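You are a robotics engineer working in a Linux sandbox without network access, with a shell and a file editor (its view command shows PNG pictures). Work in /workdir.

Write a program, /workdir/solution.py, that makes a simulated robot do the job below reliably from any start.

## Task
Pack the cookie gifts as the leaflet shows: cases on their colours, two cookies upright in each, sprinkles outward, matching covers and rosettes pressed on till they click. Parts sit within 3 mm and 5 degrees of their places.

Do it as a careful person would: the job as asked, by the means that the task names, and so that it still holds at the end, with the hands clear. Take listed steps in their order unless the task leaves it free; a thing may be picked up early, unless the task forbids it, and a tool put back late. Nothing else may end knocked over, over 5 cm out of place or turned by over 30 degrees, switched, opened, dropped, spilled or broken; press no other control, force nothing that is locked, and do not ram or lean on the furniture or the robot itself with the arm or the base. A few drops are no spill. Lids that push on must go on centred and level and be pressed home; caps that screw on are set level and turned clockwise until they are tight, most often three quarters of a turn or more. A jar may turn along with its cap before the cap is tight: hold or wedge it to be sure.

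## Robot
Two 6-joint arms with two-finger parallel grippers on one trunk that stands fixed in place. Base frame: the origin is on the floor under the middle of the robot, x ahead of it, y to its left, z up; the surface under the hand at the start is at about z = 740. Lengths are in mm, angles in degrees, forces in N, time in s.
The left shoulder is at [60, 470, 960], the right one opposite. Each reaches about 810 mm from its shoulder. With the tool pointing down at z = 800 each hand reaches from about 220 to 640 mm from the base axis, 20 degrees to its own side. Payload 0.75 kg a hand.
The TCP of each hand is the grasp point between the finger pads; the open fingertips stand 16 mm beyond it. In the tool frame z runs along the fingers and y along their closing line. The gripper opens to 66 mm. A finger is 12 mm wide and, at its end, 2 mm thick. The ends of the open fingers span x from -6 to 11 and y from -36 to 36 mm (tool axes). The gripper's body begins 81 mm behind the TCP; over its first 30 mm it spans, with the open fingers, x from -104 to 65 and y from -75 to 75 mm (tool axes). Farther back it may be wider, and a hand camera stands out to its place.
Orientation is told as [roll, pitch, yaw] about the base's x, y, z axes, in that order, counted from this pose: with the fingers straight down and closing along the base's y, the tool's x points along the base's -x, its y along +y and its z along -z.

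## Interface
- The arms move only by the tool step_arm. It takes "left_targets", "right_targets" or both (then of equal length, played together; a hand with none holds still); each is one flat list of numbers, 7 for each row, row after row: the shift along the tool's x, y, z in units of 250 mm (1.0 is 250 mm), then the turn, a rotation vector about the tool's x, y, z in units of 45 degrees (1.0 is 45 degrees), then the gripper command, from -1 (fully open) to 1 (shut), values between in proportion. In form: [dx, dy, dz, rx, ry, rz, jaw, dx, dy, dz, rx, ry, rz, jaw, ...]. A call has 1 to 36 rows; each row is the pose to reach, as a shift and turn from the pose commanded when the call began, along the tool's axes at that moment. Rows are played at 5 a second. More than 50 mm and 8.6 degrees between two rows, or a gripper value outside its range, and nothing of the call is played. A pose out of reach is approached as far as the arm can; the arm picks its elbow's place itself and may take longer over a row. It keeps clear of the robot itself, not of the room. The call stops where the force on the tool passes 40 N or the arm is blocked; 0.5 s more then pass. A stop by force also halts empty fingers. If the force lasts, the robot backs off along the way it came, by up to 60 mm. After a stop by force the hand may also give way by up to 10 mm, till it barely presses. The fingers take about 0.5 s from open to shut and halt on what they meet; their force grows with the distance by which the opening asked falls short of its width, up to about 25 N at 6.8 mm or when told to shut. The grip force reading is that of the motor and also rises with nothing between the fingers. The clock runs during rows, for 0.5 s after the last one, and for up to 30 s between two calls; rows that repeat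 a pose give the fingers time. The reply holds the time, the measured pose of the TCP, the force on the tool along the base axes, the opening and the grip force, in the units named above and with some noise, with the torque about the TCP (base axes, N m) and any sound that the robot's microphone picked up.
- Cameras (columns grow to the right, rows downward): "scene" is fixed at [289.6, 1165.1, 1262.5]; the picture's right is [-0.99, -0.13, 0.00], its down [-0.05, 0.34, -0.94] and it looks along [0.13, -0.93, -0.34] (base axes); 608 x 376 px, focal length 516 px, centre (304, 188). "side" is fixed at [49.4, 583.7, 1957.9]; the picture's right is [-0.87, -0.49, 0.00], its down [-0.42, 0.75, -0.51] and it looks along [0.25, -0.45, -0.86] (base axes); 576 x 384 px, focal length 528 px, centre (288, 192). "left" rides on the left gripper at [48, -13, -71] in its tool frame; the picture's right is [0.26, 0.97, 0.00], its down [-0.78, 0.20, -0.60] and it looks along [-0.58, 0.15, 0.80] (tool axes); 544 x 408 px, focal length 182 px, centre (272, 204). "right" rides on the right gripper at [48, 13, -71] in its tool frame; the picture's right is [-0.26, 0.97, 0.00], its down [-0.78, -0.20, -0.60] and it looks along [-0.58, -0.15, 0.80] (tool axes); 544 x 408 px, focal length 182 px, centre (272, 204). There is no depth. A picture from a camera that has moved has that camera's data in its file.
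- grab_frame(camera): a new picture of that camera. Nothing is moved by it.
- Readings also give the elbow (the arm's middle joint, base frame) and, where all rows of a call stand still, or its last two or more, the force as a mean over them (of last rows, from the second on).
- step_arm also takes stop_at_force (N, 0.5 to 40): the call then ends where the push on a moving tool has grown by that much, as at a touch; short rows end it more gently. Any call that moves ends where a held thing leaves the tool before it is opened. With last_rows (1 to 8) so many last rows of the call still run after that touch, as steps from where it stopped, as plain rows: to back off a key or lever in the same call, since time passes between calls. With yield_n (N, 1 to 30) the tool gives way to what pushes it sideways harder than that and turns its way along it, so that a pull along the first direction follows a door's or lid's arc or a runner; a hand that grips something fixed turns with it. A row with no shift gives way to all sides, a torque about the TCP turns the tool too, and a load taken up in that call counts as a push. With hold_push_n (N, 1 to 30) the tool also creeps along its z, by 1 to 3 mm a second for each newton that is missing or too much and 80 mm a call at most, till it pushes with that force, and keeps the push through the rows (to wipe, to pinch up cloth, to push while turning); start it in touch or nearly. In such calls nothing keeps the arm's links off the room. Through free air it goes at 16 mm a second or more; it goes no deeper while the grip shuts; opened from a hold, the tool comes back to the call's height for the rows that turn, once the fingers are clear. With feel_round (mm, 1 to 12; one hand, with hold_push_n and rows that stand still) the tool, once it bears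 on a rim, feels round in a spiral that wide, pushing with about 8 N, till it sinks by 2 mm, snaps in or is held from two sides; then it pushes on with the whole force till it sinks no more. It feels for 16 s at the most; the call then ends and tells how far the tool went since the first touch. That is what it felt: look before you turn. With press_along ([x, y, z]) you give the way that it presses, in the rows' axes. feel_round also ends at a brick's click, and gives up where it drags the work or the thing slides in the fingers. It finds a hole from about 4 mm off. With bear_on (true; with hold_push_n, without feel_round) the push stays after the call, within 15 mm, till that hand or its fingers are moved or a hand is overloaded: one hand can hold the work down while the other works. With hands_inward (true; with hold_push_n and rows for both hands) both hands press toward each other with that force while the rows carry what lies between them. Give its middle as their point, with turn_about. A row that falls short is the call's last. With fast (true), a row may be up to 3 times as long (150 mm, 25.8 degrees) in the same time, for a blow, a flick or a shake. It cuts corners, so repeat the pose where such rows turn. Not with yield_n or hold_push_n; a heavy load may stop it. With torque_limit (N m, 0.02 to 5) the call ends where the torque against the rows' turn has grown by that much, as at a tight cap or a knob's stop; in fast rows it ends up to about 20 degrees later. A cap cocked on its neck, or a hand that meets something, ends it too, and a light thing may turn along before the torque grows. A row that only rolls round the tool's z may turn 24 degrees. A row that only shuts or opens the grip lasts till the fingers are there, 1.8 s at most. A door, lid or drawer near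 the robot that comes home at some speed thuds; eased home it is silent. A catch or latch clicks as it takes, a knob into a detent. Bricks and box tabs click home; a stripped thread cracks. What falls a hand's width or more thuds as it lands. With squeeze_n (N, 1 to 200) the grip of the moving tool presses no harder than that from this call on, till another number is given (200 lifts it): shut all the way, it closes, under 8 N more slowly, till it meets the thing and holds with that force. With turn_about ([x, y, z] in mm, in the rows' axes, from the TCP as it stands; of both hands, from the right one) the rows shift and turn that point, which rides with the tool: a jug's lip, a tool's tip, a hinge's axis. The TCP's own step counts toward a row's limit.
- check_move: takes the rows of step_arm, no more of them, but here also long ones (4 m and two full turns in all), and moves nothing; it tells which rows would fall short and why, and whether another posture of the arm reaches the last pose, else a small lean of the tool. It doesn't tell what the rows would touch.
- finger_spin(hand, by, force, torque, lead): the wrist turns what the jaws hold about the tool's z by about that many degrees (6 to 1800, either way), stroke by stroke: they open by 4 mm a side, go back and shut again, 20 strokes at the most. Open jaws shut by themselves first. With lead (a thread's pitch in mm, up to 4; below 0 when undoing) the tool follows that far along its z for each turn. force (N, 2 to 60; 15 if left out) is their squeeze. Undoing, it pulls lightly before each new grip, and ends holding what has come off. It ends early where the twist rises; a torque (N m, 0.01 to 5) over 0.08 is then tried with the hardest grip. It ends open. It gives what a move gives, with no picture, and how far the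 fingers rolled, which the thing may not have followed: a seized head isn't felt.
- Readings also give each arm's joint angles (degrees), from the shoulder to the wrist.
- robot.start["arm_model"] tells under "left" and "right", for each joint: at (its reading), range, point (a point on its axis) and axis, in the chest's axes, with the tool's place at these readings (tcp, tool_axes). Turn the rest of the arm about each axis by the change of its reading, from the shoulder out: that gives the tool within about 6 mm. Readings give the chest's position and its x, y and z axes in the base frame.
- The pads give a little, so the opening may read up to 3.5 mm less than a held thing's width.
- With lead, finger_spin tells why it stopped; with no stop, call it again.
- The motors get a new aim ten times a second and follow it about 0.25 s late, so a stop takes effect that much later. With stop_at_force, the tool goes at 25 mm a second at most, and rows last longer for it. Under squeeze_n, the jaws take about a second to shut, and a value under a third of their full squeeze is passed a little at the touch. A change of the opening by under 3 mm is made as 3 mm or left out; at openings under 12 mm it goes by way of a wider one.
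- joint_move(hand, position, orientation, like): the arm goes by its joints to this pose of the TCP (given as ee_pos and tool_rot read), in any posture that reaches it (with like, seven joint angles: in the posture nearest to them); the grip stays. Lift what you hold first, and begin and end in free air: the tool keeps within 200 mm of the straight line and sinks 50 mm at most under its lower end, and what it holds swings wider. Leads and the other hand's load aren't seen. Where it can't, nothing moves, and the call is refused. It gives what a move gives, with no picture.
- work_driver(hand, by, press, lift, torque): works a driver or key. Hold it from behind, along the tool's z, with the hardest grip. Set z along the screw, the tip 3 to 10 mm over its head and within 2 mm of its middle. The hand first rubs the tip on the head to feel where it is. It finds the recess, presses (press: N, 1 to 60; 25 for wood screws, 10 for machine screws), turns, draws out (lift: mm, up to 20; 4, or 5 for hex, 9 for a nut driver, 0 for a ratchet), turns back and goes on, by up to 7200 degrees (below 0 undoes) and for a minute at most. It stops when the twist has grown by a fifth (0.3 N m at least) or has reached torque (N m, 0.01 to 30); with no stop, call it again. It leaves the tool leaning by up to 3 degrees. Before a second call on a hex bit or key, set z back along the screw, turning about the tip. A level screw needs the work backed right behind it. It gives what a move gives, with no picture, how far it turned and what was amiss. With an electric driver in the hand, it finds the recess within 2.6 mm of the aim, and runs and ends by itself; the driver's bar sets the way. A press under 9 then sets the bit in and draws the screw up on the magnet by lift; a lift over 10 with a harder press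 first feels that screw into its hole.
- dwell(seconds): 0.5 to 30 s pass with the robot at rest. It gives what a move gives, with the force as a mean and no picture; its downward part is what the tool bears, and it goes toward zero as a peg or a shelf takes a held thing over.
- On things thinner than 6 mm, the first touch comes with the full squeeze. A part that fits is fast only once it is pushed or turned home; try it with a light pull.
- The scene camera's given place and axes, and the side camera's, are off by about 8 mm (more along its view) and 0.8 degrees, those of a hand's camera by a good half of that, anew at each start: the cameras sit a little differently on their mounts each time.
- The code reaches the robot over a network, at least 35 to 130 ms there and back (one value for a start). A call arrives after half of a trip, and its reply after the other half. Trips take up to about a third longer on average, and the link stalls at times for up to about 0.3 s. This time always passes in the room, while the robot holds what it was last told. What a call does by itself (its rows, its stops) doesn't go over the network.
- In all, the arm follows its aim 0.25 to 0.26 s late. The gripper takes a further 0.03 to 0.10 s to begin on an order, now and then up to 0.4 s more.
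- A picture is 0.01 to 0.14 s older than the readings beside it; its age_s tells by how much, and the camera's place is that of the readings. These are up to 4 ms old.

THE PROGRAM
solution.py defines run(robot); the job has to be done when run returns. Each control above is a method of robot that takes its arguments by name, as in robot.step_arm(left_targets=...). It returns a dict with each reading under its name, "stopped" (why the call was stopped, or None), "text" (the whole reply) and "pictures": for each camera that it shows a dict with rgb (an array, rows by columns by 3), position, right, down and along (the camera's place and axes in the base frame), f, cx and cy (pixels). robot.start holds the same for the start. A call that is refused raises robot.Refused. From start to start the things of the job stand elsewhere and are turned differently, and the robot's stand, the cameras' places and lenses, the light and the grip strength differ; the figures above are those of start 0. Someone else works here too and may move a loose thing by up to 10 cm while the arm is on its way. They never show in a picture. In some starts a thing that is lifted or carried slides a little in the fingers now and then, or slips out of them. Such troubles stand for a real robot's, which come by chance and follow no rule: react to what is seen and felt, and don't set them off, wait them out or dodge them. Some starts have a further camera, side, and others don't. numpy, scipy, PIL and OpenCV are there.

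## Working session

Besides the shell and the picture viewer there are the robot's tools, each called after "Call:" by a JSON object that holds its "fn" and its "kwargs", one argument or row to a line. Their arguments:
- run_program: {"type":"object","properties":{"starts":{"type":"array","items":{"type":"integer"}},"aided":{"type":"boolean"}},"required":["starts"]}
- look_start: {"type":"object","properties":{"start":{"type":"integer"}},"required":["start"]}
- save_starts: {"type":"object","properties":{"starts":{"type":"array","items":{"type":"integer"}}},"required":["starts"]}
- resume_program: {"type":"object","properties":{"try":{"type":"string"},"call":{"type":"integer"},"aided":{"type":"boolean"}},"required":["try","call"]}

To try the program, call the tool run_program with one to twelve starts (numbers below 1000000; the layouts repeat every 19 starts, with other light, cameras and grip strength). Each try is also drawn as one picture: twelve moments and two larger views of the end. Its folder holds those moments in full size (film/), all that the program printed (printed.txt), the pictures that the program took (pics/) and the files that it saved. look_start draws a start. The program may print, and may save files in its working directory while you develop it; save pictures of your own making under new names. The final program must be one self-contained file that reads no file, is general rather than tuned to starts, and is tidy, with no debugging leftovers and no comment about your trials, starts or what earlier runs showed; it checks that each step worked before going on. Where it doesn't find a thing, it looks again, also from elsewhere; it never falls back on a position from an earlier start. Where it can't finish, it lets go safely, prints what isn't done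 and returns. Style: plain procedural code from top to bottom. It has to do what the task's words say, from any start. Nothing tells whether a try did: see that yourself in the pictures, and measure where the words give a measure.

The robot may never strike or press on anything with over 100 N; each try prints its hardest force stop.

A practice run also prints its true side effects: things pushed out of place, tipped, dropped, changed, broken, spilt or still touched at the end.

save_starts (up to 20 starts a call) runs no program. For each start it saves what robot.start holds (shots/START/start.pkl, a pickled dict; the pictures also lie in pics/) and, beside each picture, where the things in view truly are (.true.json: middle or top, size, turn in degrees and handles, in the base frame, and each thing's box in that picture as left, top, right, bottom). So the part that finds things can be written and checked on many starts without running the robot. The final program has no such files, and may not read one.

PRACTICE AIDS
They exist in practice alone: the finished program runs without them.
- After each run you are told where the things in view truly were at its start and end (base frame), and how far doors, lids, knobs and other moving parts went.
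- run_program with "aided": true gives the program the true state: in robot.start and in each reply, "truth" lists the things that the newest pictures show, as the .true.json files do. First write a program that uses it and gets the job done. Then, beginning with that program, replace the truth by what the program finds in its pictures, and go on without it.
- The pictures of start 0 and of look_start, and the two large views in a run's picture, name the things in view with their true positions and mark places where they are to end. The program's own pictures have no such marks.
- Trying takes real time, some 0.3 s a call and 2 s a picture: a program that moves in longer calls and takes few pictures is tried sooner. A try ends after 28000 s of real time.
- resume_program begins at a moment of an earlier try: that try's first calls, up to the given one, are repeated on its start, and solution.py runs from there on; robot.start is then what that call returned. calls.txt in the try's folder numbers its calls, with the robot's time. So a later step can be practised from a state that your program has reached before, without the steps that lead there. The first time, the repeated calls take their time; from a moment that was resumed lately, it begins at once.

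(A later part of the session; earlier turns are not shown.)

```bash
cd /workdir; cat src/i_*.py
```

```text
# ---------------------------------------------------------------- taking and placing things

COOKIE_JAW = 6.9                                    # holds a cookie with a quarter of the force that breaks it
# Heights over its seat: a held thing clears the gifts beside it, and it is about to touch the seat's rim.
CLEAR_Z = {"case": 40.0, "cookie": 72.0, "disc": 70.0, "cover": 64.0, "rosette": 40.0}
ENTRY_Z = {"case": 12.0, "cookie": 25.0, "disc": 19.0, "cover": 12.0, "rosette": 9.0}
RELEASE = dict(OPENING, cookie=14.0, rosette=46.0)
PUSH_AT = {"cover": (COVER_TOP, 24.0), "rosette": (15.0, 0.0)}      # height of its top, opening of the fingers
LEAST_WIDTH = {"case": 39.0, "cookie": 7.4, "disc": 46.0, "cover": 41.0, "rosette": 27.0, "stand": 14.0}
SQUEEZE = {"case": 13, "disc": 8, "cover": 17, "rosette": 22, "stand": 25}          # newtons
# How far a held thing may be off its expected pose, along and about its own axes.
HELD_SPREAD = {"case": (3, 0.3, 3, 0.15, 4, 0.4), "cookie": (3, 0.01, 0.01, 0.01, 1.5, 0.01),
               "disc": (3, 1, 3, 3, 5, 4), "cover": (3, 0.3, 3, 0.15, 4, 0.4), "rosette": (3, 0.6, 3, 0.7, 0.7, 0.7)}
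PADS_GIVE = 1.0


def face(hand, thing, grasp, opening):
    """Brings the hand to a step back from its grasp."""
    if thing["kind"] == "cookie":
        set_jaw(hand, 0, squeeze_n=200)             # the gripper counts its steps from here
    set_jaw(hand, opening)
    travel(hand, thing["pose"] @ grasp @ shift(z=-STEP_BACK))


def approach(hand, thing, grasp, opening):
    """Brings the fingers to a thing, looking at it on the way. Returns by how much they miss their place."""
    planned = thing["pose"]
    face(hand, thing, grasp, opening)
    for back in (STEP_BACK, 26):
        if back < STEP_BACK:
            move(hand, thing["pose"] @ grasp @ shift(z=-back), stride=12)
        view = look(hand)
        seen = locate_part([view], thing)
        if not seen:
            search(root_of(thing), [view])
        far, turned = apart(planned, thing["pose"])
        if far > 12 or turned > 25:
            raise Trouble(f"the {thing['name']} has moved")
        if not seen:
            face(hand, thing, grasp, opening)
    if abs(grasp[2, 1]) > 0.2:                      # rolled fingers have little room beside the thing
        settle(hand, thing["pose"] @ shift(z=14) @ grasp, TIPS[:3, 3], 1.0)
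    return norm(settle(hand, thing["pose"] @ grasp, TIPS[:3, 3], 1.0))


def grip(hand, thing, grasp):
    """Closes the fingers on a thing. Tells whether they hold it."""
    if approach(hand, thing, grasp, OPENING[thing["kind"]]) > 4:
        return False
    if thing["kind"] == "cookie":
        set_jaw(hand, COOKIE_JAW)
    else:
        set_jaw(hand, 0, squeeze_n=SQUEEZE[thing["kind"]])
    say('closed', ARM[hand]['width'], ARM[hand]['grip'])  #dbg
    return holds(hand, thing)


def holds(hand, thing):
    kind = thing["kind"]
    return ARM[hand]["grip"] > 2 and LEAST_WIDTH[kind] < ARM[hand]["width"] < 1.12 * WIDTH[kind] + 3


def squeezed(thing, width):
    """The thing's shape in the grip: cases and covers give across their width."""
    form = thing["shape"]
    if thing["kind"] not in ("case", "cover"):
        return form
    by_lip = thing["kind"] == "case" and width < CASE_LIP[1]
    scale = min((width + PADS_GIVE) / (CASE_LIP[1] if by_lip else WIDTH[thing["kind"]]), 1)
    return dict(form, points=form["points"] * (1, scale, 1), solids=form["solids"] / (1, scale, 1, 1))


def slips(thing, tool):
    """Other poses that a held thing may have slid or swung to."""
    place, grip = thing["pose"], carry(tool, TIPS[:3, 3])
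    if thing["kind"] == "cookie":
        return [place @ shift(x) for x in (-2.5, 2.5)]
    return [pose(grip - (0, 0, slid), swung * tool[:3, 1]) @ shift(*-grip) @ place
            for slid in (0, 4, 8, -4) for swung in ((0,) if thing["kind"] == "rosette" else (0, -9, 9))]


def find_held(hand, thing):
    """Looks at how the thing sits in the fingers, where it can only slide and swing. Returns the view."""
    if not holds(hand, thing):
        raise Trouble(f"the {thing['name']} is no longer in the fingers")
    view = look(hand)
    thing["pose"] = view_tool(view) @ squared(thing, thing["held"])
    if thing["kind"] == "cookie":
        form = cookie_end_shape(np.sign((inv(thing["pose"]) @ view_camera(view))[0, 3]))
    else:
        form = squeezed(thing, ARM[hand]["width"])
    model, how = dict(thing, shape=form), dict(reach=4.5, spread=HELD_SPREAD[thing["kind"]])
    fit = best_fit([view], model, [(thing["pose"], ANY_WAY)], **how)
    if fit["share"] < 0.65:
        restarts = [(place, ANY_WAY) for place in slips(thing, view_tool(view))]
        fit = max(fit, best_fit([view], model, restarts, **how), key=lambda f: f["share"] - 0.08 * (f is not fit))
    say('held', untwist(inv(thing['pose'])@fit['pose']).round(1), 'share %.2f col %.2f n %d'%(fit['share'],fit['colour'],fit['seen']), 'w', ARM[hand]['width'])  #dbg
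    thing["doubts"] = thing["doubts"] + 1 if fit["share"] < 0.45 else 0
    if not thing["doubts"]:
        thing.update(pose=fit["pose"], held=inv(view_tool(view)) @ fit["pose"])
    return view


def pick(hand, thing, grasp):
    if not grip(hand, thing, grasp):
        lose(thing)
        raise Trouble(f"the fingers missed the {thing['name']}")
    ROBOT["heard"] = ""
    thing.update(held=squared(thing, inv(tool_pose(hand)) @ thing["pose"]), base=None, hand=hand, doubts=0)
    move(hand, raised(hand, tool_pose(hand), tool_pose(hand)[2, 3] + 30), stride=8)
    find_held(hand, thing)


def let_go(hand, thing, opening):
    """Opens the fingers, draws them back and returns a view of the thing."""
    held = thing.pop("held")
    if thing["kind"] not in ("case", "cookie"):
        relax(hand)
    relocate(thing, tool_pose(hand) @ held)
    set_jaw(hand, opening)
    for _ in range(3):
        if ARM[hand]["width"] < opening - 5:        # the fingertips are caught beside the thing
            say('CAUGHT', ARM[hand]['width'])  #dbg
            set_jaw(hand, ARM[hand]["width"] - 4)
            move(hand, shift(z=3) @ tool_pose(hand), stride=3, free=False)
            set_jaw(hand, opening)
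    move(hand, tool_pose(hand) @ shift(z=-STEP_BACK), stride=12)
    return look(hand)


def leave_on_board(hand, thing, opening):
    """Lets go of a thing on the board, and finds where it has come to rest."""
    view = let_go(hand, thing, opening)
    relocate(thing, level(*thing["pose"][:2, 3], BOARD_Z, yaw_of(thing["pose"])))
    thing["free"] = FLAT
    if not locate([view], thing):
        search(thing, [view])


def set_down(hand, thing, spot):
    """Puts the held thing on a free spot; from a little higher if it may hang askew."""
    travel(hand, shift(z=18) @ spot @ inv(thing["held"]), thing)
    find_held(hand, thing)
    move(hand, shift(z=8 if thing["doubts"] else -0.5) @ spot @ inv(thing["held"]), stride=5, free=False)
    leave_on_board(hand, thing, RELEASE[thing["kind"]])


def shove(case, hand, touch, stroke):
    approach(hand, case, touch, 0)
    move(hand, shift(*stroke) @ case["pose"] @ touch, stride=8, free=False)
    case.update(held=inv(tool_pose(hand)) @ shift(*(stroke - SHOVE_GAP * unit(stroke))) @ case["pose"], hand=hand)
    leave_on_board(hand, case, 0)


def fetch(thing, targets, keep_clear):
    """Brings a thing to a free spot and returns True; a case that no safe grasp reaches is only shoved nearer."""
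    ways = cheapest_grasps(thing, rough_grasps(thing["kind"]), OPENING[thing["kind"]])
    if thing["kind"] == "case" and thing["pose"][2, 3] < BOARD_Z + 4 and all(w[0] > LAST_RESORT for w in ways):
        plan = plan_shoving(thing)
        if plan:
            say('SHOVE', thing['name'], thing['pose'][:2, 3], plan[0], 'lean %.0f' % (180 - tilt_of(plan[1])), plan[2])  #dbg
            shove(thing, *plan)
            return False
    hand, grasp, spot = plan_fetching(thing, ways, targets, keep_clear)
    say('FETCH', thing['name'], hand, 'cost %.0f lean %.0f' % (ways[0][0], 180 - tilt_of(grasp)), spot[:2, 3], round(yaw_of(spot)))  #dbg
    pick(hand, thing, grasp)
    set_down(hand, thing, spot)
    return True


def lookouts(hand, thing, base, seat):
    """Tool poses beside and over the seat; first those from which the held thing hides the least of the base."""
    form, view, ways = assembly(base), look(hand), []
    near = norm(form["points"][:, :2] - seat[:2, 3]) < 60
    for x, y in itertools.product((0, -25, 25, -50, 50), (0, -25, 25, -60, 60)):
        place = base["pose"] @ shift(x, y, CLEAR_Z[thing["kind"]]) @ seat
        T = place @ inv(thing["held"])
        if (x or y) and not over_board(place, 20):
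            continue
        if reachable(hand, T) and room_for_body(T) > 8 and distance_to(carry(place, bulk(thing)), others(thing)) > 7:
            view["q"] = inverse(hand, T) - ARM[hand]["offset"]
            solids = blockers(view, others(thing, *family(base)) + [dict(thing, pose=place)])
            seen = near[outline(view, form, inv(view_camera(view)) @ base["pose"], solids)[0]].sum()
            ways.append((0.3 * np.hypot(x, y) + effort(hand, T @ shift(z=STEP_BACK / 2)) - seen, len(ways), T))
    if not ways or room_for_body(base["pose"] @ seat @ inv(thing["held"])) < 0:
        raise Trouble(f"the {thing['name']} sits askew in the fingers")
    say('lookouts', len(ways), [round(-w[0]) for w in sorted(ways)[:3] if w[0] < 1e9])  #dbg
    return [T for _, _, T in sorted(ways)]


def off_seat(hand, thing, base, seat):
    """How the held thing lies from its seat, in the base's axes, both seen in one picture."""
    view = find_held(hand, thing)
    fitted = THINGS[base["base"]] if base["kind"] == "cover" else base
    before = untwist(inv(base["pose"] @ seat) @ thing["pose"]).round(1)  #dbg
    accept(fitted, best_fit([view], fitted, [(fitted["pose"], FLAT)], reach=2, spread=(0.3, 0.3, 0.3, 0, 0, 0.15)))
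    say('  OFF', before, untwist(inv(base["pose"] @ seat) @ thing["pose"]).round(1)); truth(thing, base)  #dbg
    return untwist(shift(*-seat[:3, 3]) @ inv(base["pose"]) @ thing["pose"] @ inv(seat) @ shift(*seat[:3, 3]))


def line_up(hand, thing, base, seat):
    """Holds the thing just over the rim of its seat. Tells whether that worked."""
    for _ in range(4):
        goal = shift(z=ENTRY_Z[thing["kind"]]) @ base["pose"] @ seat @ inv(thing["held"])
        settle(hand, goal, thing["held"][:3, 3])
        off = off_seat(hand, thing, base, seat)
        if thing["doubts"] > 1 and thing["kind"] != "cookie":
            raise Trouble(f"the {thing['name']} sits askew in the fingers")
        if norm(off[:2]) < 0.7 and abs(off[5]) < 1.2 and abs(off[4]) < 2:
            break
    return norm(off[:2]) < 2.5 and norm(off[3:]) < 4


def clicked():
    return "click" in ROBOT["heard"] or "snap" in ROBOT["heard"]


def press_home(hand, goal, most=32):
    """Presses straight down, ever harder up to so many newtons, until the catch clicks."""
    with contextlib.suppress(Trouble):              # a stop by force ends the pressing
        move(hand, goal, stride=4, free=False)
        aim = inverse(hand, ARM[hand]["aim"])
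        levers = np.degrees(numeric_jacobian(lambda q: forward(hand, q)[2:3, 3], ARM[hand]["q"])[1][0]) / 1000
        for force in range(4, most + 1, 4):
            if clicked() or (force > 8 and tool_pose(hand)[2, 3] > goal[2, 3] + 6):
                break
            play(hand, [aim - SOFTNESS * levers * (force - 2), aim - SOFTNESS * levers * force])
            say('press', force, (tool_pose(hand)[:3, 3] - goal[:3, 3]).round(1), ROBOT['heard'])  #dbg
    return clicked()


def lower(hand, thing, base, seat):
    """Lowers the held thing into its seat. Tells whether it went in."""
    kind = thing["kind"]
    goal = base["pose"] @ seat @ inv(thing["held"])
    move(hand, shift(z=CLEAR_Z[kind]) @ goal, shift(z=ENTRY_Z[kind] + 8) @ goal, stride=15)
    if not line_up(hand, thing, base, seat):
        return False
    goal = shift(*(base["pose"] @ seat - tool_pose(hand) @ thing["held"])[:3, 3]) @ tool_pose(hand)
    if kind in PUSH_AT and press_home(hand, goal, SQUEEZE[kind] + 7):
        return True
    if kind not in PUSH_AT:
        low = carry(inv(base["pose"]) @ goal, finger_points(ARM[hand]["width"]))[:, 2].min()
        spare = np.clip(STAND_TOP + 0.5 - low, -0.5, 3) if kind == "case" else -0.5
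        say('spare', spare)  #dbg
        move(hand, shift(z=spare) @ goal, stride=4, free=False)
    off = off_seat(hand, thing, base, seat)
    if kind == "case":
        return off[2] < spare + 2.5 and abs(off[4]) < 3 and norm(off[:2]) < 3
    return off[2] < 5.5 and abs(off[4]) < 5 and norm(off[:2]) < 3 if kind in PUSH_AT else off[2] < 8


def push_home(hand, thing):
    """Presses a cover or rosette that sits loose on its seat with the fingertips, from above."""
    height, opening = PUSH_AT[thing["kind"]]
    goals = [thing["pose"] @ level(0, 0, height, turn) @ spin(y=lean) @ shift(np.clip(-lean / 3, -6, 6)) @ DOWN @ inv(TIPS)
             for lean in sorted(range(-30, 31, 3), key=abs) for turn in (90, -90, 0, 180)]
    goal = next((T for T in goals if effort(hand, T) < 20 and room_for_body(T) > 6), None)
    if goal is not None:
        set_jaw(hand, opening)
        move(hand, shift(z=30) @ goal, stride=15)
        settle(hand, shift(z=5) @ goal, carry(inv(goal) @ thing["pose"], (0, 0, height)), 1.0)
        press_home(hand, goal)
        move(hand, shift(z=30) @ tool_pose(hand), stride=10, free=False)
    return clicked()


def leave_seated(hand, thing, base, seat):
    """Lets go of a thing in its seat, and checks that it stays there."""
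    loose = thing["kind"] in PUSH_AT and not clicked()
    thing.update(base=None if loose else base["name"], free=FLAT)
    view = let_go(hand, thing, RELEASE[thing["kind"]])
    thing.update(pose=base["pose"] @ seat, base=base["name"])
    fit = best_fit([view], thing, [(thing["pose"], ANY_WAY)], reach=4, spread=(3, 3, 3, 4, 4, 4))
    far, turned = apart(thing["pose"], fit["pose"])
    say('PLACED', thing['name'], untwist(inv(thing["pose"]) @ fit["pose"]).round(1), 'share %.2f col %.2f n %d'%(fit['share'],fit['colour'],fit['seen'])); truth(thing, base)  #dbg
    if thing["kind"] in ("case", "cookie") and (fit["share"] < 0.4 or fit["score"] < 0.95 or far > 4.5 or turned > 7):
        lose(thing)
        raise Trouble(f"the {thing['name']} does not sit right")
    locate_part([view], thing)
    if loose:
        thing["base"] = None
        if not push_home(hand, thing):
            lose(thing)
            raise Trouble(f"the {thing['name']} does not click")
        thing["base"] = base["name"]


def try_seat(hand, thing, base, seat):
    """Leaves the held thing in its seat, or else lifts it clear again. Tells whether it went in."""
    if lower(hand, thing, base, seat):
        leave_seated(hand, thing, base, seat)
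        return True
    say('NOT HOME'); truth(thing, base)  #dbg
    clear = (base["pose"] @ seat @ inv(thing["held"]))[2, 3] + CLEAR_Z[thing["kind"]]
    move(hand, raised(hand, tool_pose(hand), clear), stride=8, free=False)
    return False


def insert(hand, thing, base, seat):
    """Brings the held thing to its seat, with a few tries from different sides."""
    planned = base["pose"]
    for lookout in lookouts(hand, thing, base, seat)[:4]:
        travel(hand, lookout, thing)
        view = find_held(hand, thing)
        seen = locate_part([view], base)
        if not seen:
            search(root_of(base), [view])
        if apart(planned, base["pose"])[0] > 25:
            raise Trouble(f"the {base['name']} has moved")
        if seen and try_seat(hand, thing, base, seat):
            return
    raise Trouble(f"the {thing['name']} does not go into its place")


def put_on(hand, cover, case, seat):
    """Puts the held cover on. As it hides the case, the hand goes by its last look, unless the stand has moved."""
    stand = THINGS["stand"]
    known, lookout = stand["pose"], lookouts(hand, cover, case, seat)[0]
    travel(hand, lookout, cover)
    fit = best_fit([find_held(hand, cover)], stand, [(known, FLAT)], reach=4)
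    say('still', untwist(inv(known) @ fit['pose']).round(1), 'share %.2f col %.2f n %d'%(fit['share'],fit['colour'],fit['seen']))  #dbg
    if not convincing(fit):
        search(stand)
        if apart(known, stand["pose"])[0] > 8 or apart(known, stand["pose"])[1] > 2:
            raise Trouble("the stand has moved")
        relocate(stand, known)
        travel(hand, lookout, cover)
    if not try_seat(hand, cover, case, seat):
        raise Trouble(f"the {cover['name']} does not go on")


def leans(view, cookie):
    """Whether a cookie may lean in its slot: its icing then shows beside the place where its top should be."""
    def icing(y):
        spots = np.array([(x, y + dy, 50) for x in range(-10, 11) for dy in (-1, 0, 1)])
        r, g, b = face_colours(view, cookie["pose"], spots, [])[1]
        return np.median(g - b) if len(g) else 0.0

    say('leans', cookie['name'], np.round([icing(y) for y in (-11.5, -1, 8.5)]))  #dbg
    return max(icing(-11.5), icing(8.5)) > 0.75 * icing(-1)


def straighten(cookie):
    """Sets a cookie upright in its slot: the fingertips come down well apart beside its top, and close on it."""
    ways = cheapest_grasps(cookie, true_grasps("cookie"), OPENING["cookie"])
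    if not ways:
        raise Trouble(f"the {cookie['name']} is out of reach")
    _, hand, grasp = ways[0]
    say('STRAIGHTEN', cookie['name'], hand, 'lean %.0f' % (180 - tilt_of(grasp)))  #dbg
    approach(hand, cookie, shift(z=9) @ grasp, 34)
    set_jaw(hand, 16)
    move(hand, cookie["pose"] @ grasp, stride=3)
    set_jaw(hand, COOKIE_JAW)
    felt = holds(hand, cookie)
    say('closed', ARM[hand]['width'], ARM[hand]['grip'])  #dbg
    set_jaw(hand, RELEASE["cookie"])
    move(hand, tool_pose(hand) @ shift(z=-STEP_BACK), stride=12)
    if not felt:
        lose(cookie)
        raise Trouble(f"the {cookie['name']} is not in its slot")


def view_gift(hand, case, placing):
    """Finds a gift from a step behind the tool pose for its cover, with the camera right over its middle."""
    planned, T = case["pose"], placing @ shift(z=-STEP_BACK)
    aside = (inv(planned) @ T @ ARM[hand]["mount"])[1, 3]
    set_jaw(hand, OPEN)
    travel(hand, raised(hand, shift(*(-aside * planned[:3, 1])) @ T, 0))
    view = look(hand)
    if not locate_part([view], case):
        search(root_of(case), [view])
    if apart(planned, case["pose"])[0] > 12:
        raise Trouble(f"the {case['name']} has moved")
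    return view


def inspect(hand, case, placing):
    """Sees to it that a gift is ready for its cover, and that this hand knows just where it is."""
    view = view_gift(hand, case, placing)
    leaning_ones = [cookie for cookie in family(case)[1:] if leans(view, cookie)]
    for cookie in leaning_ones:
        straighten(cookie)
    if leaning_ones:
        view_gift(hand, case, placing)


def specks_on(hand, cookie, side):
    """Looks at the cookie's face on this side of its y. Returns how speckled it is."""
    planned = cookie["pose"]
    spot, heading = carry(planned, (0, 40 * side, 0)), yaw_of(planned) - 90 * side
    goals = [raised(hand, leaning(*spot[:2], HIGH_Z, heading + turn), 0) for turn in (0, -30, 30, -60, 60, -90, 90)]
    travel(hand, next((T for T in goals if reachable(hand, T)), goals[0]))
    set_jaw(hand, OPEN)
    view = look(hand)
    if not locate_part([view], cookie):
        search(root_of(cookie), [view])
    if cookie["kind"] != "cookie" or apart(planned, cookie["pose"])[0] > 20:
        raise Trouble(f"the {cookie['name']} has moved")
    face = np.array([(x, 3.5 * side, z) for x in range(-18, 19) for z in range(35, 49) if np.hypot(x, z - 27) < 22])
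    specks = speckled(face_colours(view, cookie["pose"], face, others(cookie))[1])
    say('sprinkles', side, '%.2f' % specks)  #dbg
    return specks


def find_sprinkles(hand, cookie):
    """Turns the cookie's frame, if need be, so that its sprinkles are on its +y side."""
    ahead = specks_on(hand, cookie, 1)
    if ahead < SPRINKLED and specks_on(hand, cookie, -1) > ahead + SPRINKLED / 3:
        cookie["pose"] = cookie["pose"] @ spin(z=180)


def deliver(thing, sites):
    """Brings a thing to one of the sites (base, seat), by way of a free spot if it lies awkwardly."""
    ready = thing["kind"] not in LOOSE
    for _ in range(5):
        targets = [base["pose"] @ seat for base, seat in sites]
        cost, hand, grasp, k = plan_placing(thing, thing["pose"], targets)
        if hand and (ready or (cost < 45 and thing["free"] == FLAT)):
            say('DELIVER', thing['name'], hand, 'lean %.0f cost %.0f' % (180 - tilt_of(grasp), cost))  #dbg
            if thing["kind"] == "cover":
                inspect(hand, sites[k][0], targets[k] @ grasp)
            pick(hand, thing, grasp)
            return (put_on if thing["kind"] == "cover" else insert)(hand, thing, *sites[k])
        if ready:
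            break
        ready = fetch(thing, targets, [])
    raise Trouble(f"the {thing['name']} is out of reach")


def lay_aside(hand, thing):
    """Sets the held thing down on the nearest free spot."""
    for spot, room in free_spots(thing, []):
        T = spot @ inv(thing["held"])
        if room > 15 and effort(hand, T) < 20 and room_for_hand(T, OPENING[thing["kind"]], others(thing)) > 5:
            return set_down(hand, thing, spot)
    raise Trouble(f"there is no room for the {thing['name']}")


def put_back(hand, cookie):
    """Puts the held cookie back into a rack, or else aside."""
    sites = [(rack, seat @ spin(z=turn)) for rack, seat in vacant_slots(*of_kind("rack")) for turn in (0, 180)]
    costs = [effort(hand, rack["pose"] @ seat @ inv(cookie["held"])) for rack, seat in sites]
    if cookie["tries"] > 3 or min(costs, default=np.inf) == np.inf:
        return lay_aside(hand, cookie)
    with counted(cookie):
        insert(hand, cookie, *sites[np.argmin(costs)])


def unload(hand, thing):
    """Gets rid of the held thing, or notes that it is gone."""
    if thing["kind"] == "stand":
        leave_on_board(hand, thing, OPEN if ARM[hand]["width"] > 30 else RELEASE["stand"])
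    elif not holds(hand, thing):
        thing["pose"] = tool_pose(hand) @ thing.pop("held")
        say('DROPPED', thing['name'], thing['pose'][:3, 3])  #dbg
        lose(thing)
    elif thing["kind"] == "cookie":
        put_back(hand, thing)
    else:
        lay_aside(hand, thing)


def free_hand(hand):
    """Gets a hand empty and up after a step went wrong."""
    if load_of(hand):
        unload(hand, load_of(hand))
    if tool_pose(hand)[2, 3] < HIGH_Z - 5:
        set_jaw(hand, ARM[hand]["width"] + 12)
        move(hand, raised(hand, tool_pose(hand), HIGH_Z), stride=15, free=False)
```

```bash
cd /workdir; cat src/h_*.py src/j_*.py; cat dev/x14.py dev/rec.py dev/part.py
```

```text
# ---------------------------------------------------------------- looking for things

# Where the left hand looks from: position, yaw, lean and the way it leans. The right hand mirrors it.
SURVEY = ((430, 200, 990, 60, 10, 0), (330, 330, 1000, 0, -10, 0), (540, 420, 1000, 0, 12, 0),
          (440, 120, 1010, 0, 3, -40), (540, 100, 960, -85, 20, -40), (400, 60, 980, -120, 5, -50))


def survey(lift=0.0):
    """Views of the whole table from both hands."""
    views = []
    for hand in HANDS:
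        s = SIDE[hand]
        if load_of(hand):
            continue
        set_jaw(hand, OPEN)
        for x, y, z, yaw, lean, toward in SURVEY:
            travel(hand, raised(hand, leaning(x, s * y, z + lift, s * yaw, lean, s * toward), 0))
            views.append(look(hand))
    return views


def look_over(spot):
    """Views of a spot from the nearer free hand."""
    hand, views = min(HANDS, key=lambda h: (bool(load_of(h)), -SIDE[h] * spot[1])), []
    toward = np.degrees(np.arctan2(*(spot[:2] - SHOULDER[hand][:2])[::-1]))
    for yaw in (-80, 0, 80):
        goal = raised(hand, leaning(max(spot[0], 260), spot[1], BOARD_Z + 170, toward + yaw, 5, toward), 0)
        if not yaw or reachable(hand, goal, spare=0.5):
            travel(hand, goal)
            set_jaw(hand, OPEN)
            views.append(look(hand))
    return views


def calibrate(views):
    """Calibrates cameras, arms and colours on the fingers and the board."""
    own = {hand: [view for view in views if view["hand"] == hand] for hand in HANDS}
    for hand in HANDS:
        calibrate_mount(hand, own[hand])
    board = add_thing("board", "board", board_shape(), level(450, 20, BOARD_Z, 0))
    for radii in ((90, 90, 60, 60, 40, 40, 25, 15), (15, 8, 4, 2.5)):
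        calibrate_arms(views, [board], radii, (40, 80, 0.01, 0, 0, 2))
    for hand in HANDS:
        gain = BOARD_COLOUR / np.median([board_colour(view, board) for view in own[hand]], 0)
        ARM[hand]["gain"] = ARM[hand]["gain"] * gain
        for view in own[hand]:
            view["image"] *= gain.astype(np.float32)


def fit_anywhere(views, thing):
    return thorough_fit(views, thing, candidates(views, thing, THINGS["board"]["pose"][:2, 3], (260, 560), 3))


def find_anywhere(views, *things):
    """Finds things on the whole table. Of two that look alike, the one that fits better is placed first."""
    for thing in things:
        thing["sure"] = False
    for thing in sorted(things, key=lambda t: -fit_anywhere(views, t)["score"]) if len(things) > 1 else things:
        fit = fit_anywhere(views, thing)
        if not accept(thing, fit) and fit["score"] > 0.8:
            closer = look_over(fit["pose"][:3, 3])
            accept(thing, thorough_fit(closer, thing, candidates(closer, thing, fit["pose"][:2, 3], (40, 40), 3)))
    return all(thing["sure"] for thing in things)


def find_all(views):
    """Finds the things of the job; for what does not show, the hands look again from other heights."""
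    lifts = [-60, 40]

    def find(kind, *entries):
        things = [add_thing(name, kind, form, np.eye(4), colour) for name, form, colour in entries]
        while not find_anywhere(views, *things) and lifts:
            views.extend(survey(lifts.pop(0)))
        for thing in things:
            if not thing["sure"]:
                print(f"The {THINGS.pop(thing['name'])['name']} is not to be found.")

    find("stand", ("stand", stand_shape(), None))
    for k in (1, 2):
        find("rack", (f"rack {k}", rack_shape(full=True), None))
    find("case", *((colour + " case", case_shape(colour), colour) for colour in COLOURS))
    calibrate_arms(views, list(THINGS.values()), (8, 5, 3, 2.5, 2.5), (10, 10, 0.01, 3, 3, 5))
    for k, (rack, seat) in enumerate(itertools.product(of_kind("rack"), SLOTS["rack"])):
        facing = rack["pose"] @ spin(z=180 * (rack["pose"][0, 1] > 0))      # the near face is looked at first
        add_thing(f"cookie {k + 1}", "cookie", cookie_shape(), facing @ seat, base=rack["name"])
        rack["shape"] = rack_shape()
    find("cover", *((colour + " cover", cover_shape(colour), colour) for colour in COLOURS))
    for k in (1, 2, 3):
        find("rosette", (f"rosette {k}", rosette_shape(), None))


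def search(thing, views=()):
    """Looks for a thing that is not where it was: nearby first, then over the whole table."""
    if thing["kind"] == "cookie":
        lose(thing)
    if views and locate(views, thing, 130):
        return
    spot = thing["pose"][:3, 3]
    views = look_over(spot)
    if thing["sure"] and locate(views, thing, 170):
        return
    if thing["kind"] in LOOSE:
        for neighbour in others(thing):
            if neighbour["sure"] and not neighbour["base"] and distance_to([spot], [neighbour]) < 50:
                locate(views, neighbour)
        if (thing["kind"] == "disc" and locate_in_slot(views, thing)) or locate_fallen(views, thing, 120):
            return
    if not find_anywhere(survey(), thing) and not find_anywhere(survey(-60), thing):
        if thing["kind"] != "stand":
            for member in family(thing):
                del THINGS[member["name"]]
        raise Trouble(f"the {thing['name']} is not to be found")


def find_lost():
    """Finds what may have fallen. A disc that has stayed upright is a cookie again."""
    for thing in [t for t in THINGS.values() if not t["sure"]]:
        search(thing)
        if thing["kind"] == "disc" and tilt_of(thing["pose"] @ LYING) < 24:
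            thing.update(kind="cookie", shape=cookie_shape(), pose=thing["pose"] @ LYING, free=FLAT)


# ---------------------------------------------------------------- drawing the stand within reach of both hands

def crowding(route, thing):
    """By how much the stand, along this route, comes nearer to a thing than is safe."""
    body = box_points((-145, -42, 5), (145, 42, 15), 24)
    safe = min(18, distance_to(carry(route[0], body), [thing]) - 3)
    return max(safe - distance_to(np.concatenate([carry(T, body) for T in route]), [thing]), 0)


def in_the_way(route):
    return [t for t in of_kind(*LOOSE) if not t["base"] and crowding(route, t) > 0]


def stand_route(goal, slack):
    """Poses along which the stand slides to the goal (x, y, yaw), past the racks and past as much else as may be."""
    stand, routes = THINGS["stand"], []
    start = np.r_[stand["pose"][:2, 3], yaw_of(stand["pose"])]
    end = np.r_[goal[:2], start[2] + wrap(goal[2] - start[2])]
    if norm((end - start)[:2]) < slack[0] and abs(end[2] - start[2]) < slack[1]:
        return []
    for along, aside, turned in itertools.product((0, 0.5, 1), (0, -45, 45, -90, 90), (0, 0.5, 1)):
        corner = start + (end - start) * (along, 0, turned) + (0, aside, 0)
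        legs = [np.linspace(a, b, int(norm((b - a) * (1, 1, 2.5)) / 15) + 2)
                for a, b in ((start, corner), (corner, end))]
        route = [level(x, y, BOARD_Z, yaw) for x, y, yaw in np.concatenate([legs[0], legs[1][1:]])]
        cost = len(route) + 10 * sum(crowding(route, t) for t in of_kind("rack"))
        routes.append((cost + 15 * len(in_the_way(route)), len(routes), route))
    return min(routes)[2]


def handles():
    """Where the stand can be held, as (thing, grasp): by a wall between its empty pockets, else by a gift."""
    stand = THINGS["stand"]
    gifts = [t for t in family(stand) if t["kind"] == "cover"] or [t for t in family(stand) if t["kind"] == "case"]
    if gifts:
        return [(gift, grasp) for gift in gifts for _, grasp in true_grasps(gift["kind"])]
    return [(stand, grasp_at(GRIP_Z["stand"], turn, lean, x=x))
            for x, turn, lean in itertools.product((-46, 46), (-90, 90), range(-30, 31, 5))]


def slide_stand(route):
    """Slides the stand along the route, as far as one hand can."""
    stand, ways = THINGS["stand"], []
    for hand, (handle, grasp) in itertools.product(HANDS, handles()):
        hold = inv(stand["pose"]) @ handle["pose"] @ grasp
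        costs = np.array([effort(hand, T @ hold) for T in route] + [np.inf])
        count = int(np.argmax(costs > 18))
        cost = 180 - tilt_of(grasp) + 0.2 * abs(hold[0, 3]) + costs[:count].max(initial=0) - 100 * count
        ways.append((cost, len(ways), hand, handle, grasp, hold, count))
    for _, _, hand, handle, grasp, hold, count in sorted(ways):
        if count > 1 and all(room_for_body(T @ hold) > 8 for T in route[:count]):
            say('SLIDE', hand, handle['name'], 'lean %.0f' % (180 - tilt_of(grasp)), count, len(route))  #dbg
            if not grip(hand, handle, grasp):
                raise Trouble(f"the fingers missed the {handle['name']}")
            stand.update(held=inv(tool_pose(hand)) @ stand["pose"], hand=hand)
            path = [shift(z=stand["pose"][2, 3] - BOARD_Z - 2) @ T @ inv(stand["held"]) for T in route[1:count]]
            move(hand, *path, stride=20, free=False)
            move(hand, shift(*(path[-1] - tool_pose(hand))[:2, 3]) @ path[-1], stride=20, free=False)
            say('slid', untwist(inv(route[count - 1]) @ tool_pose(hand) @ stand['held']).round(1)); truth(handle, stand)  #dbg
            return leave_on_board(hand, stand, RELEASE[handle["kind"]])
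    raise Trouble("the stand is out of reach")


def move_stand(goal, slack):
    """Slides the stand to within slack (mm, degrees) of the goal, after taking aside what lies in its way."""
    for _ in range(12):
        route = stand_route(goal, slack)
        if not route:
            return
        blocking = in_the_way(route)
        say('ROUTE', len(route), [t['name'] for t in blocking])  #dbg
        if blocking:
            thing = min(blocking, key=lambda t: t["pose"][0, 3])
            sites = sites_for("case", thing["colour"]) if thing["kind"] == "case" else []
            with counted(thing):
                fetch(thing, [route[-1] @ seat for _, seat in sites], [dict(THINGS["stand"], pose=T) for T in route])
        else:
            slide_stand(route)
    raise Trouble("the stand does not come along")


def bring_stand():
    """Draws the stand to the middle of the board's front, where both hands reach all pockets."""
    yaw = yaw_of(THINGS["stand"]["pose"])
    move_stand(np.array([THINGS["board"]["pose"][0, 3] - BOARD_SIZE[0] / 2 + 50, 0, yaw + wrap(90 - yaw, 180)]), (22, 9))


# ---------------------------------------------------------------- the job

PARTS = ("case", "cookie", "cookie", "cover", "rosette")    # of each gift, in the leaflet's order
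GIFT_ORDER = ("pink", "teal", "red")                        # the middle gift is packed last


def gift(colour):
    """The parts of this gift that are in place."""
    return [t for case in of_kind("case") if case["colour"] == colour and case["base"] for t in family(case)]


def sites_for(kind, colour):
    """The sites (base, seat) for a part of this gift."""
    if kind == "case":
        return [(THINGS["stand"], level(POCKET_X[colour], 0, POCKET_FLOOR, turn)) for turn in (0, 180)]
    case = THINGS[colour + " case"]
    if kind == "cookie":
        return vacant_slots(case)
    if kind == "cover":
        return [(case, level(0, 0, CASE_LEDGE, turn)) for turn in (0, 180)]
    return [(THINGS[colour + " cover"], level(0, 0, COVER_TOP, turn)) for turn in range(0, 360, 45)]


def spares(kind, colour):
    return [t for t in of_kind(kind) if t["colour"] in (None, colour) and root_of(t)["kind"] != "stand"]


def choose(kind, colour, sites):
    """The part to take next: one that has come to lie on something, else the one that is easiest to place."""
    targets = [base["pose"] @ seat for base, seat in sites]

    def cost(thing):
        stray = not thing["base"] and thing["pose"][2, 3] > BOARD_Z + 3
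        stock = len(family(root_of(thing))) if colour == GIFT_ORDER[-1] else 0
        return min(plan_placing(thing, thing["pose"], targets)[0], 200) - 30 * stock - 200 * stray + 80 * thing["tries"]

    if not spares(kind, colour):
        raise Trouble(f"there is no {kind} for the {colour} gift")
    return min(spares(kind, colour), key=cost)


def stand_up(disc):
    """Stands a fallen cookie in any slot that a slanting hand reaches, from where it can be taken by its faces."""
    lose(disc)
    find_lost()
    if disc["kind"] == "disc":
        sites = vacant_slots(*of_kind("rack"), *(case for case in of_kind("case") if case["base"]))
        deliver(disc, [(base, seat @ spin(z=turn) @ inv(LYING)) for base, seat in sites for turn in (0, 180)])
        lose(disc)
        find_lost()


def add_part(colour):
    """Adds the next part to a gift."""
    bring_stand()
    kind = PARTS[len(gift(colour))]
    sites = sites_for(kind, colour)
    if kind == "cookie":
        sites = [min(sites, key=lambda site: (site[0]["pose"] @ site[1])[0, 3])]    # far slots suit fallen cookies
        for disc in of_kind("disc")[:1]:
            if disc["tries"] < 2 or not spares(kind, colour):
                with counted(disc):
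                    stand_up(disc)
    thing = choose(kind, colour, sites)
    with counted(thing):
        if kind == "cookie":
            find_sprinkles("left" if thing["pose"][1, 3] > 0 else "right", thing)
        deliver(thing, sites)


def pack(colour, count):
    """Sees to it that a gift has more than count parts."""
    while len(gift(colour)) <= count:
        add_part(colour)


def persist(step, *arguments):
    """Carries out a step, with new tries when it goes wrong. Tells whether it got done."""
    for _ in range(7):
        try:
            for hand in HANDS if ROBOT["upset"] else ():
                free_hand(hand)
            find_lost()
            ROBOT["upset"] = False
            step(*arguments)
            return True
        except (Trouble, ROBOT["link"].Refused) as trouble:
            ROBOT["upset"] = True
            print(f"Trouble: {trouble}.")
            say('TROUBLE', trouble, ROBOT['heard'])  #dbg
    return False


def look_round():
    """Calibrates the robot and finds the things of the job."""
    THINGS.clear()
    views = survey()
    calibrate(views)
    find_all(views)
    if "stand" not in THINGS:
        raise Trouble("the job needs the stand")


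def pack_all():
    """Packs the gifts part by part, takes up once more what was left undone, and slides the stand back."""
    stand = THINGS["stand"]
    home = np.r_[stand["pose"][:2, 3], yaw_of(stand["pose"])]
    for _, count, colour in itertools.product(range(2), range(len(PARTS)), GIFT_ORDER):
        if len(gift(colour)) == count:
            say('=====', 3 * count + GIFT_ORDER.index(colour), PARTS[count], colour); snap(3 * count + GIFT_ORDER.index(colour))  #dbg
            persist(pack, colour, count)
    say('===== 15'); snap(15)  #dbg
    if not persist(move_stand, home, (30, 18)):
        print("Not done: the stand is not back at its place.")


def run(robot):
    start_arms(robot)
    if persist(look_round):
        pack_all()
    for hand in HANDS:
        persist(park, hand)
    for colour in COLOURS:
        lacking = PARTS[len(gift(colour)):]
        print(f"Not done: the {colour} gift lacks its {', '.join(lacking)}." if lacking else f"The {colour} gift is packed.")

def tilts(tag):
    if ROBOT.get('truth'):
        say('TRUE',tag,[(np.round(u['centre'][:2]).tolist(),u.get('tilt')) for u in ROBOT['truth'] if u['name']=='gift cookie'])
def views_all(tag):
    for hand in HANDS:
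        for colour in COLOURS[::1 if hand=='left' else -1]:
            case=THINGS[colour+' case']; ways=[(c+effort(hand,case['pose']@seat@g)+_rnd.uniform(0,12),k,case['pose']@seat@g) for _,seat in sites_for('cover',colour) for k,(c,g) in enumerate(true_grasps('cover'))]
            ways=[w for w in ways if w[0]<np.inf and room_for_body(w[2])>6]
            if not ways: continue
            try:
                v=view_gift(hand,case,min(ways,key=lambda w:w[0])[2]); say('VIEW',tag,hand,colour,[(c['name'],c.get('tipped',0),leans(v,c)) for c in family(case)[1:]])
            except Trouble as e: say('TROUBLE',e)
    tilts(tag)
def tip(c,way):
    _,hand,grasp=cheapest_grasps(c,true_grasps('cookie'),20)[0]
    approach(hand,c,shift(z=9)@grasp,16); move(hand,c['pose']@shift(0,way*13.5,9)@grasp,stride=3); move(hand,tool_pose(hand)@shift(z=-55),stride=8); c['tipped']=way
import random as _rnd
def run(robot):
    resume(robot); _rnd.seed(int(robot.start['left_ee_pos'][0]*1000))
    views_all('before'); done=[]
    for colour,way in zip(_rnd.sample(COLOURS,3),(-1,1,_rnd.choice((-1,1)))):
        c=_rnd.choice(family(THINGS[colour+' case'])[1:]); tip(c,way); done.append(c)
    views_all('tipped')
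    for c in done:
        try: straighten(c); c['tipped']=0
        except Trouble as e: say('TROUBLE',e); free_hand('left'); free_hand('right')
    views_all('after')


# ======== development wrapper
import pickle as _pk, copy as _cp, time as _tm, builtins as _bi, traceback as _tb
_LOG=[]; _SNAP={}; _TXT=[]
def say(*a): _TXT.append('[%d] '%len(_LOG)+' '.join(str(x) for x in a))
class _Rec:
    def __init__(s,r): s._r=r; s.start=r.start; s.Refused=r.Refused
    def __getattr__(s,n):
        def f(**kw):
            try: r=getattr(s._r,n)(**kw)
            except s.Refused as e:
                _LOG.append((n,kw,{'refused':str(e)})); raise
            d={k:v for k,v in r.items() if k!='pictures'}; d['pictures']={c:{k:v for k,v in p.items() if k!='rgb'} for c,p in r.get('pictures',{}).items()}
            _LOG.append((n,kw,d))
            if 'truth' in r: ROBOT['truth']=r['truth']
            return r
        return f
def snap(tag):
    _SNAP[len(_LOG)]=(tag,_pk.dumps({k:globals()[k] for k in STATE_NAMES if k in globals()}))
STATE_NAMES=['ARM','THINGS','WORK']
_main=run; _FITS=[]; _look=look; _best=best_fit
def look(h): v=_look(h); v['n']=len(_LOG); v['width']=ARM[h]['width']; return v
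def best_fit(views,thing,starts,*a,**k):
    f=_best(views,thing,starts,*a,**k); v=views[-1]
    if len(views)==1 and 'pose' in f: _FITS.append(dict(n=v['n'],name=thing['name'],kind=thing['kind'],colour=thing['colour'],held='held' in thing,base=thing['base'],pose=f['pose'],start=thing['pose'],score=f['score'],
        view=dict(hand=v['hand'],q=v['q'],width=v['width'],camera=view_camera(v),tool=view_tool(v),gain=ARM[v['hand']]['gain']),things={t['name']:(t['pose'],t['base']) for t in THINGS.values()}))
    return f
def reshape(t): t['shape']=globals()[t['kind']+'_shape'](*([t['colour']] if t['colour'] else []))
def run(robot):
    np.set_printoptions(precision=2,suppress=True,linewidth=200)
    ROBOT['truth']=robot.start.get('truth')
    try: _main(_Rec(robot))
    except Exception: print(_tb.format_exc()[-400:])
    finally:
        st={k:v for k,v in robot.start.items() if k!='pictures'}; st['pictures']={c:{k:v for k,v in p.items() if k!='rgb'} for c,p in robot.start.get('pictures',{}).items()}
        _pk.dump(dict(start=st,log=_LOG,snap=_SNAP,fits=_FITS),open('log.pkl','wb')); open('say.txt','w').write('\n'.join(_TXT)+'\n')
def truth(thing, base):
    if not ROBOT.get('truth'): return
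    def one(t):
        ts=[u for u in ROBOT['truth'] if t['kind'] in u['name'].split()[-1] and (t['colour'] or '') in u['name']]
        return min(ts,key=lambda u:norm(np.array(u['centre'][:2])-t['pose'][:2,3])) if ts else None
    a,b=one(thing),one(base)
    if a and b: say('     true', carry(inv(level(*b['centre'],b['yaw'])),a['centre']).round(1), 'yaw %.1f tilt %s'%(wrap(a['yaw']-b['yaw'],180),a['tilt']))

WORK={}
def pack_part(first=0, last=15):
    stand = THINGS["stand"]
    home = WORK.setdefault('home', np.r_[stand["pose"][:2, 3], yaw_of(stand["pose"])])
    for k, (count, colour) in list(enumerate(itertools.product(range(len(PARTS)), GIFT_ORDER)))[first:last]:
        say('=====', k, PARTS[count], colour); snap(k)
        if len(gift(colour)) == count: persist(pack, colour, count)
    if last == 15: persist(move_stand, home, (30, 18))
```

```bash
cd /workdir; ls runs | tail -15; cat dev/rb.py; for r in 036_start57 037_start58 038_start61; do echo == $r; grep -E 'VIEW|TRUE|TROUBLE' runs/$r/say.txt | cut -c1-220; done; ls tmp | head -100
```

```text
033_start6
034_start25
034_start29
034_start6
035_start57
035_start58
035_start59
035_start60
035_start61
035_start62
035_start63
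035_start64
036_start57
037_start58
038_start61
# rebuild the state at a logged single-view fit
import sys,re; sys.path.insert(0,'/workdir/dev')
exec(open('/workdir/dev/replay.py').read()); exec(source())
_SH={}
def shp(name):
    k=name.split()
    if k[0]=='stand': key=('stand',None)
    elif k[0] in('cookie','rosette','rack','board'): key=(k[0],None)
    else: key=(k[1],k[0])
    if key not in _SH: _SH[key]=globals()[key[0]+'_shape'](*([key[1]] if key[1] else []))
    return key+(_SH[key],)
def load(run):
    run='/workdir/runs/'+run; D=pickle.load(open(run+'/log.pkl','rb')); D['run']=run; D['say']=open(run+'/say.txt').read().split('\n'); return D
def rebuild(D,f):
    THINGS.clear()
    for name,(T,base) in f['things'].items():
        kind,colour,form=shp(name); add_thing(name,kind,form,T.copy(),colour,base)
    v=f['view']; h=v['hand']; name,kw,r=D["log"][f["n"]-1]; p=loadpic(D["run"],f["n"],h,r['pictures'][h])
    ARM[h]=dict(offset=inverse(h,v['tool'])-v['q'],mount=inv(v['tool'])@v['camera'])
    return dict(hand=h,q=v['q'],image=p['rgb'].astype(np.float32)*v['gain'].astype(np.float32),focal=p['f'],centre=np.array([p['cx'],p['cy']])-.5,fingers=fingers_shape(v['width']))
def calls_with(D,pat):
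    return [(int(m[1]),l) for l in D['say'] for m in [re.match(r'\[(\d+)\]',l)] if m and re.search(pat,l)]
== 036_start57
[4] VIEW before left pink [('cookie 1', 0, np.False_), ('cookie 3', 0, np.False_)]
[8] VIEW before left red [('cookie 2', 0, np.False_), ('cookie 5', 0, np.False_)]
[11] VIEW before left teal [('cookie 4', 0, np.False_), ('cookie 6', 0, np.False_)]
[15] VIEW before right teal [('cookie 4', 0, np.False_), ('cookie 6', 0, np.False_)]
[18] VIEW before right red [('cookie 2', 0, np.False_), ('cookie 5', 0, np.False_)]
[21] VIEW before right pink [('cookie 1', 0, np.False_), ('cookie 3', 0, np.False_)]
[21] TRUE before [([340.0, 92.0], 90), ([336.0, -92.0], 90), ([338.0, -1.0], 90), ([365.0, -2.0], 90), ([367.0, 92.0], 90), ([362.0, -91.0], 90)]
[57] VIEW tipped left pink [('cookie 1', -1, np.True_), ('cookie 3', 0, np.False_)]
[60] VIEW tipped left red [('cookie 2', -1, np.True_), ('cookie 5', 0, np.False_)]
[63] VIEW tipped left teal [('cookie 4', 1, np.False_), ('cookie 6', 0, np.False_)]
[67] VIEW tipped right teal [('cookie 4', 1, np.False_), ('cookie 6', 0, np.False_)]
[70] VIEW tipped right red [('cookie 2', -1, np.True_), ('cookie 5', 0, np.False_)]
[73] VIEW tipped right pink [('cookie 1', -1, np.True_), ('cookie 3', 0, np.False_)]
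[73] TRUE tipped [([340.0, 92.0], 90), ([336.0, -92.0], 90), ([342.0, -1.0], 77), ([365.0, -2.0], 90), ([363.0, 91.0], 77), ([361.0, -91.0], 90)]
[118] VIEW after left pink [('cookie 1', 0, np.False_), ('cookie 3', 0, np.False_)]
[122] VIEW after left red [('cookie 2', 0, np.False_), ('cookie 5', 0, np.False_)]
[126] VIEW after left teal [('cookie 4', 0, np.False_), ('cookie 6', 0, np.True_)]
[130] VIEW after right teal [('cookie 4', 0, np.False_), ('cookie 6', 0, np.False_)]
[133] VIEW after right red [('cookie 2', 0, np.False_), ('cookie 5', 0, np.False_)]
[136] VIEW after right pink [('cookie 1', 0, np.False_), ('cookie 3', 0, np.False_)]
[136] TRUE after [([340.0, 92.0], 90), ([336.0, -92.0], 90), ([337.0, -1.0], 90), ([365.0, -2.0], 90), ([368.0, 91.0], 90), ([362.0, -92.0], 90)]
== 037_start58
[3] VIEW before left pink [('cookie 1', 0, np.False_), ('cookie 3', 0, np.True_)]
[6] VIEW before left red [('cookie 2', 0, np.False_), ('cookie 5', 0, np.False_)]
[9] VIEW before left teal [('cookie 4', 0, np.False_), ('cookie 6', 0, np.True_)]
[13] VIEW before right teal [('cookie 4', 0, np.False_), ('cookie 6', 0, np.True_)]
[16] VIEW before right red [('cookie 2', 0, np.False_), ('cookie 5', 0, np.False_)]
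[20] VIEW before right pink [('cookie 1', 0, np.False_), ('cookie 3', 0, np.True_)]
[20] TRUE before [([335.0, 101.0], 90), ([347.0, -82.0], 90), ([368.0, 12.0], 90), ([342.0, 9.0], 90), ([362.0, 104.0], 90), ([374.0, -79.0], 90)]
[57] VIEW tipped left pink [('cookie 1', 0, np.False_), ('cookie 3', -1, np.False_)]
[60] VIEW tipped left red [('cookie 2', 0, np.True_), ('cookie 5', -1, np.True_)]
[64] VIEW tipped left teal [('cookie 4', 1, np.False_), ('cookie 6', 0, np.True_)]
[68] VIEW tipped right teal [('cookie 4', 1, np.True_), ('cookie 6', 0, np.True_)]
[72] VIEW tipped right red [('cookie 2', 0, np.True_), ('cookie 5', -1, np.True_)]
[75] VIEW tipped right pink [('cookie 1', 0, np.True_), ('cookie 3', -1, np.True_)]
[75] TRUE tipped [([336.0, 101.0], 90), ([353.0, -81.0], 76), ([364.0, 11.0], 77), ([342.0, 9.0], 90), ([366.0, 104.0], 98), ([374.0, -79.0], 90)]
[121] VIEW after left pink [('cookie 1', 0, np.False_), ('cookie 3', 0, np.True_)]
[124] VIEW after left red [('cookie 2', 0, np.True_), ('cookie 5', 0, np.False_)]
[128] VIEW after left teal [('cookie 4', 0, np.False_), ('cookie 6', 0, np.True_)]
[132] VIEW after right teal [('cookie 4', 0, np.False_), ('cookie 6', 0, np.True_)]
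[135] VIEW after right red [('cookie 2', 0, np.False_), ('cookie 5', 0, np.False_)]
[138] VIEW after right pink [('cookie 1', 0, np.False_), ('cookie 3', 0, np.True_)]
[138] TRUE after [([336.0, 101.0], 90), ([347.0, -82.0], 90), ([369.0, 12.0], 90), ([342.0, 9.0], 90), ([363.0, 104.0], 90), ([374.0, -79.0], 90)]
== 038_start61
[3] VIEW before left pink [('cookie 1', 0, np.True_), ('cookie 3', 0, np.True_)]
[6] VIEW before left red [('cookie 2', 0, np.True_), ('cookie 6', 0, np.True_)]
[9] VIEW before left teal [('cookie 4', 0, np.False_), ('cookie 5', 0, np.False_)]
[13] VIEW before right teal [('cookie 4', 0, np.False_), ('cookie 5', 0, np.False_)]
[16] VIEW before right red [('cookie 2', 0, np.True_), ('cookie 6', 0, np.True_)]
[19] VIEW before right pink [('cookie 1', 0, np.False_), ('cookie 3', 0, np.False_)]
[19] TRUE before [([358.0, -4.0], 90), ([331.0, -95.0], 90), ([333.0, 91.0], 90), ([338.0, 2.0], 74), ([360.0, 90.0], 90), ([358.0, -94.0], 90)]
[124] VIEW tipped left pink [('cookie 1', -1, np.True_), ('cookie 3', 0, np.False_)]
[193] VIEW tipped left red [('cookie 2', 0, np.True_), ('cookie 6', 1, np.True_)]
[197] VIEW tipped left teal [('cookie 4', 0, np.False_), ('cookie 5', 1, np.False_)]
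[201] VIEW tipped right teal [('cookie 4', 0, np.False_), ('cookie 5', 1, np.False_)]
[204] VIEW tipped right red [('cookie 2', 0, np.True_), ('cookie 6', 1, np.True_)]
[207] VIEW tipped right pink [('cookie 1', -1, np.True_), ('cookie 3', 0, np.True_)]
[207] TRUE tipped [([362.0, -3.0], 98), ([329.0, -95.0], 95), ([330.0, 90.0], 98), ([338.0, 0.0], 74), ([360.0, 90.0], 90), ([353.0, -94.0], 74)]
[334] VIEW after left pink [('cookie 1', 0, np.True_), ('cookie 3', 0, np.True_)]
[337] VIEW after left red [('cookie 2', 0, np.True_), ('cookie 6', 0, np.False_)]
[340] VIEW after left teal [('cookie 4', 0, np.False_), ('cookie 5', 0, np.False_)]
[344] VIEW after right teal [('cookie 4', 0, np.False_), ('cookie 5', 0, np.False_)]
[347] VIEW after right red [('cookie 2', 0, np.True_), ('cookie 6', 0, np.False_)]
[350] VIEW after right pink [('cookie 1', 0, np.False_), ('cookie 3', 0, np.False_)]
[350] TRUE after [([-8396.0, 1197.0], 96), ([332.0, -96.0], 90), ([334.0, 90.0], 90), ([-8406.0, 5197.0], 66), ([360.0, 90.0], 90), ([358.0, -94.0], 90)]
X0.pkl
a.png
am.py
b.png
b1.py
b2.py
b3.py
ba.py
c.png
c1.py
c2.py
c3.py
c4.py
cal2.pkl
cams.pkl
cams2.pkl
ck.py
col.py
cookieD.pkl
cov.py
d1.py
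d2.py
d3.py
discs.pkl
dr1.py
dr2.py
dr3.py
dr4.py
dr5.py
dr6.py
drops_026.pkl
e.py
e1.py
e2.py
e3.py
e4.py
e5.py
e6.py
edit1.py
edit2.py
end.py
ev.sh
fba.py
fing.py
fits_014_start6.pkl
fits_014_start8.pkl
fr.pkl
fr.py
fr2.py
fr3.py
fv.py
h1.py
held.pkl
j1.py
k1.py
k2.py
k3.py
k4.py
k5.py
k6.py
k7.py
k8.py
l1.py
l2.py
l3.py
l4.py
l5.py
lay.py
m1.py
m2.py
m3.py
o1.txt
o2.txt
pr.py
q1.py
q2.py
q3.py
q4.py
r1.py
r2.py
ro.pkl
ro.py
ro2.py
s1.py
s2.py
scene0.pkl
scene1.pkl
scene2.pkl
scene3.pkl
scene4.pkl
scene5.pkl
scene6.pkl
scene7.pkl
scene8.pkl
scene9.pkl
st1.py
sv.py
sv1.txt
t.py
t1.py
```

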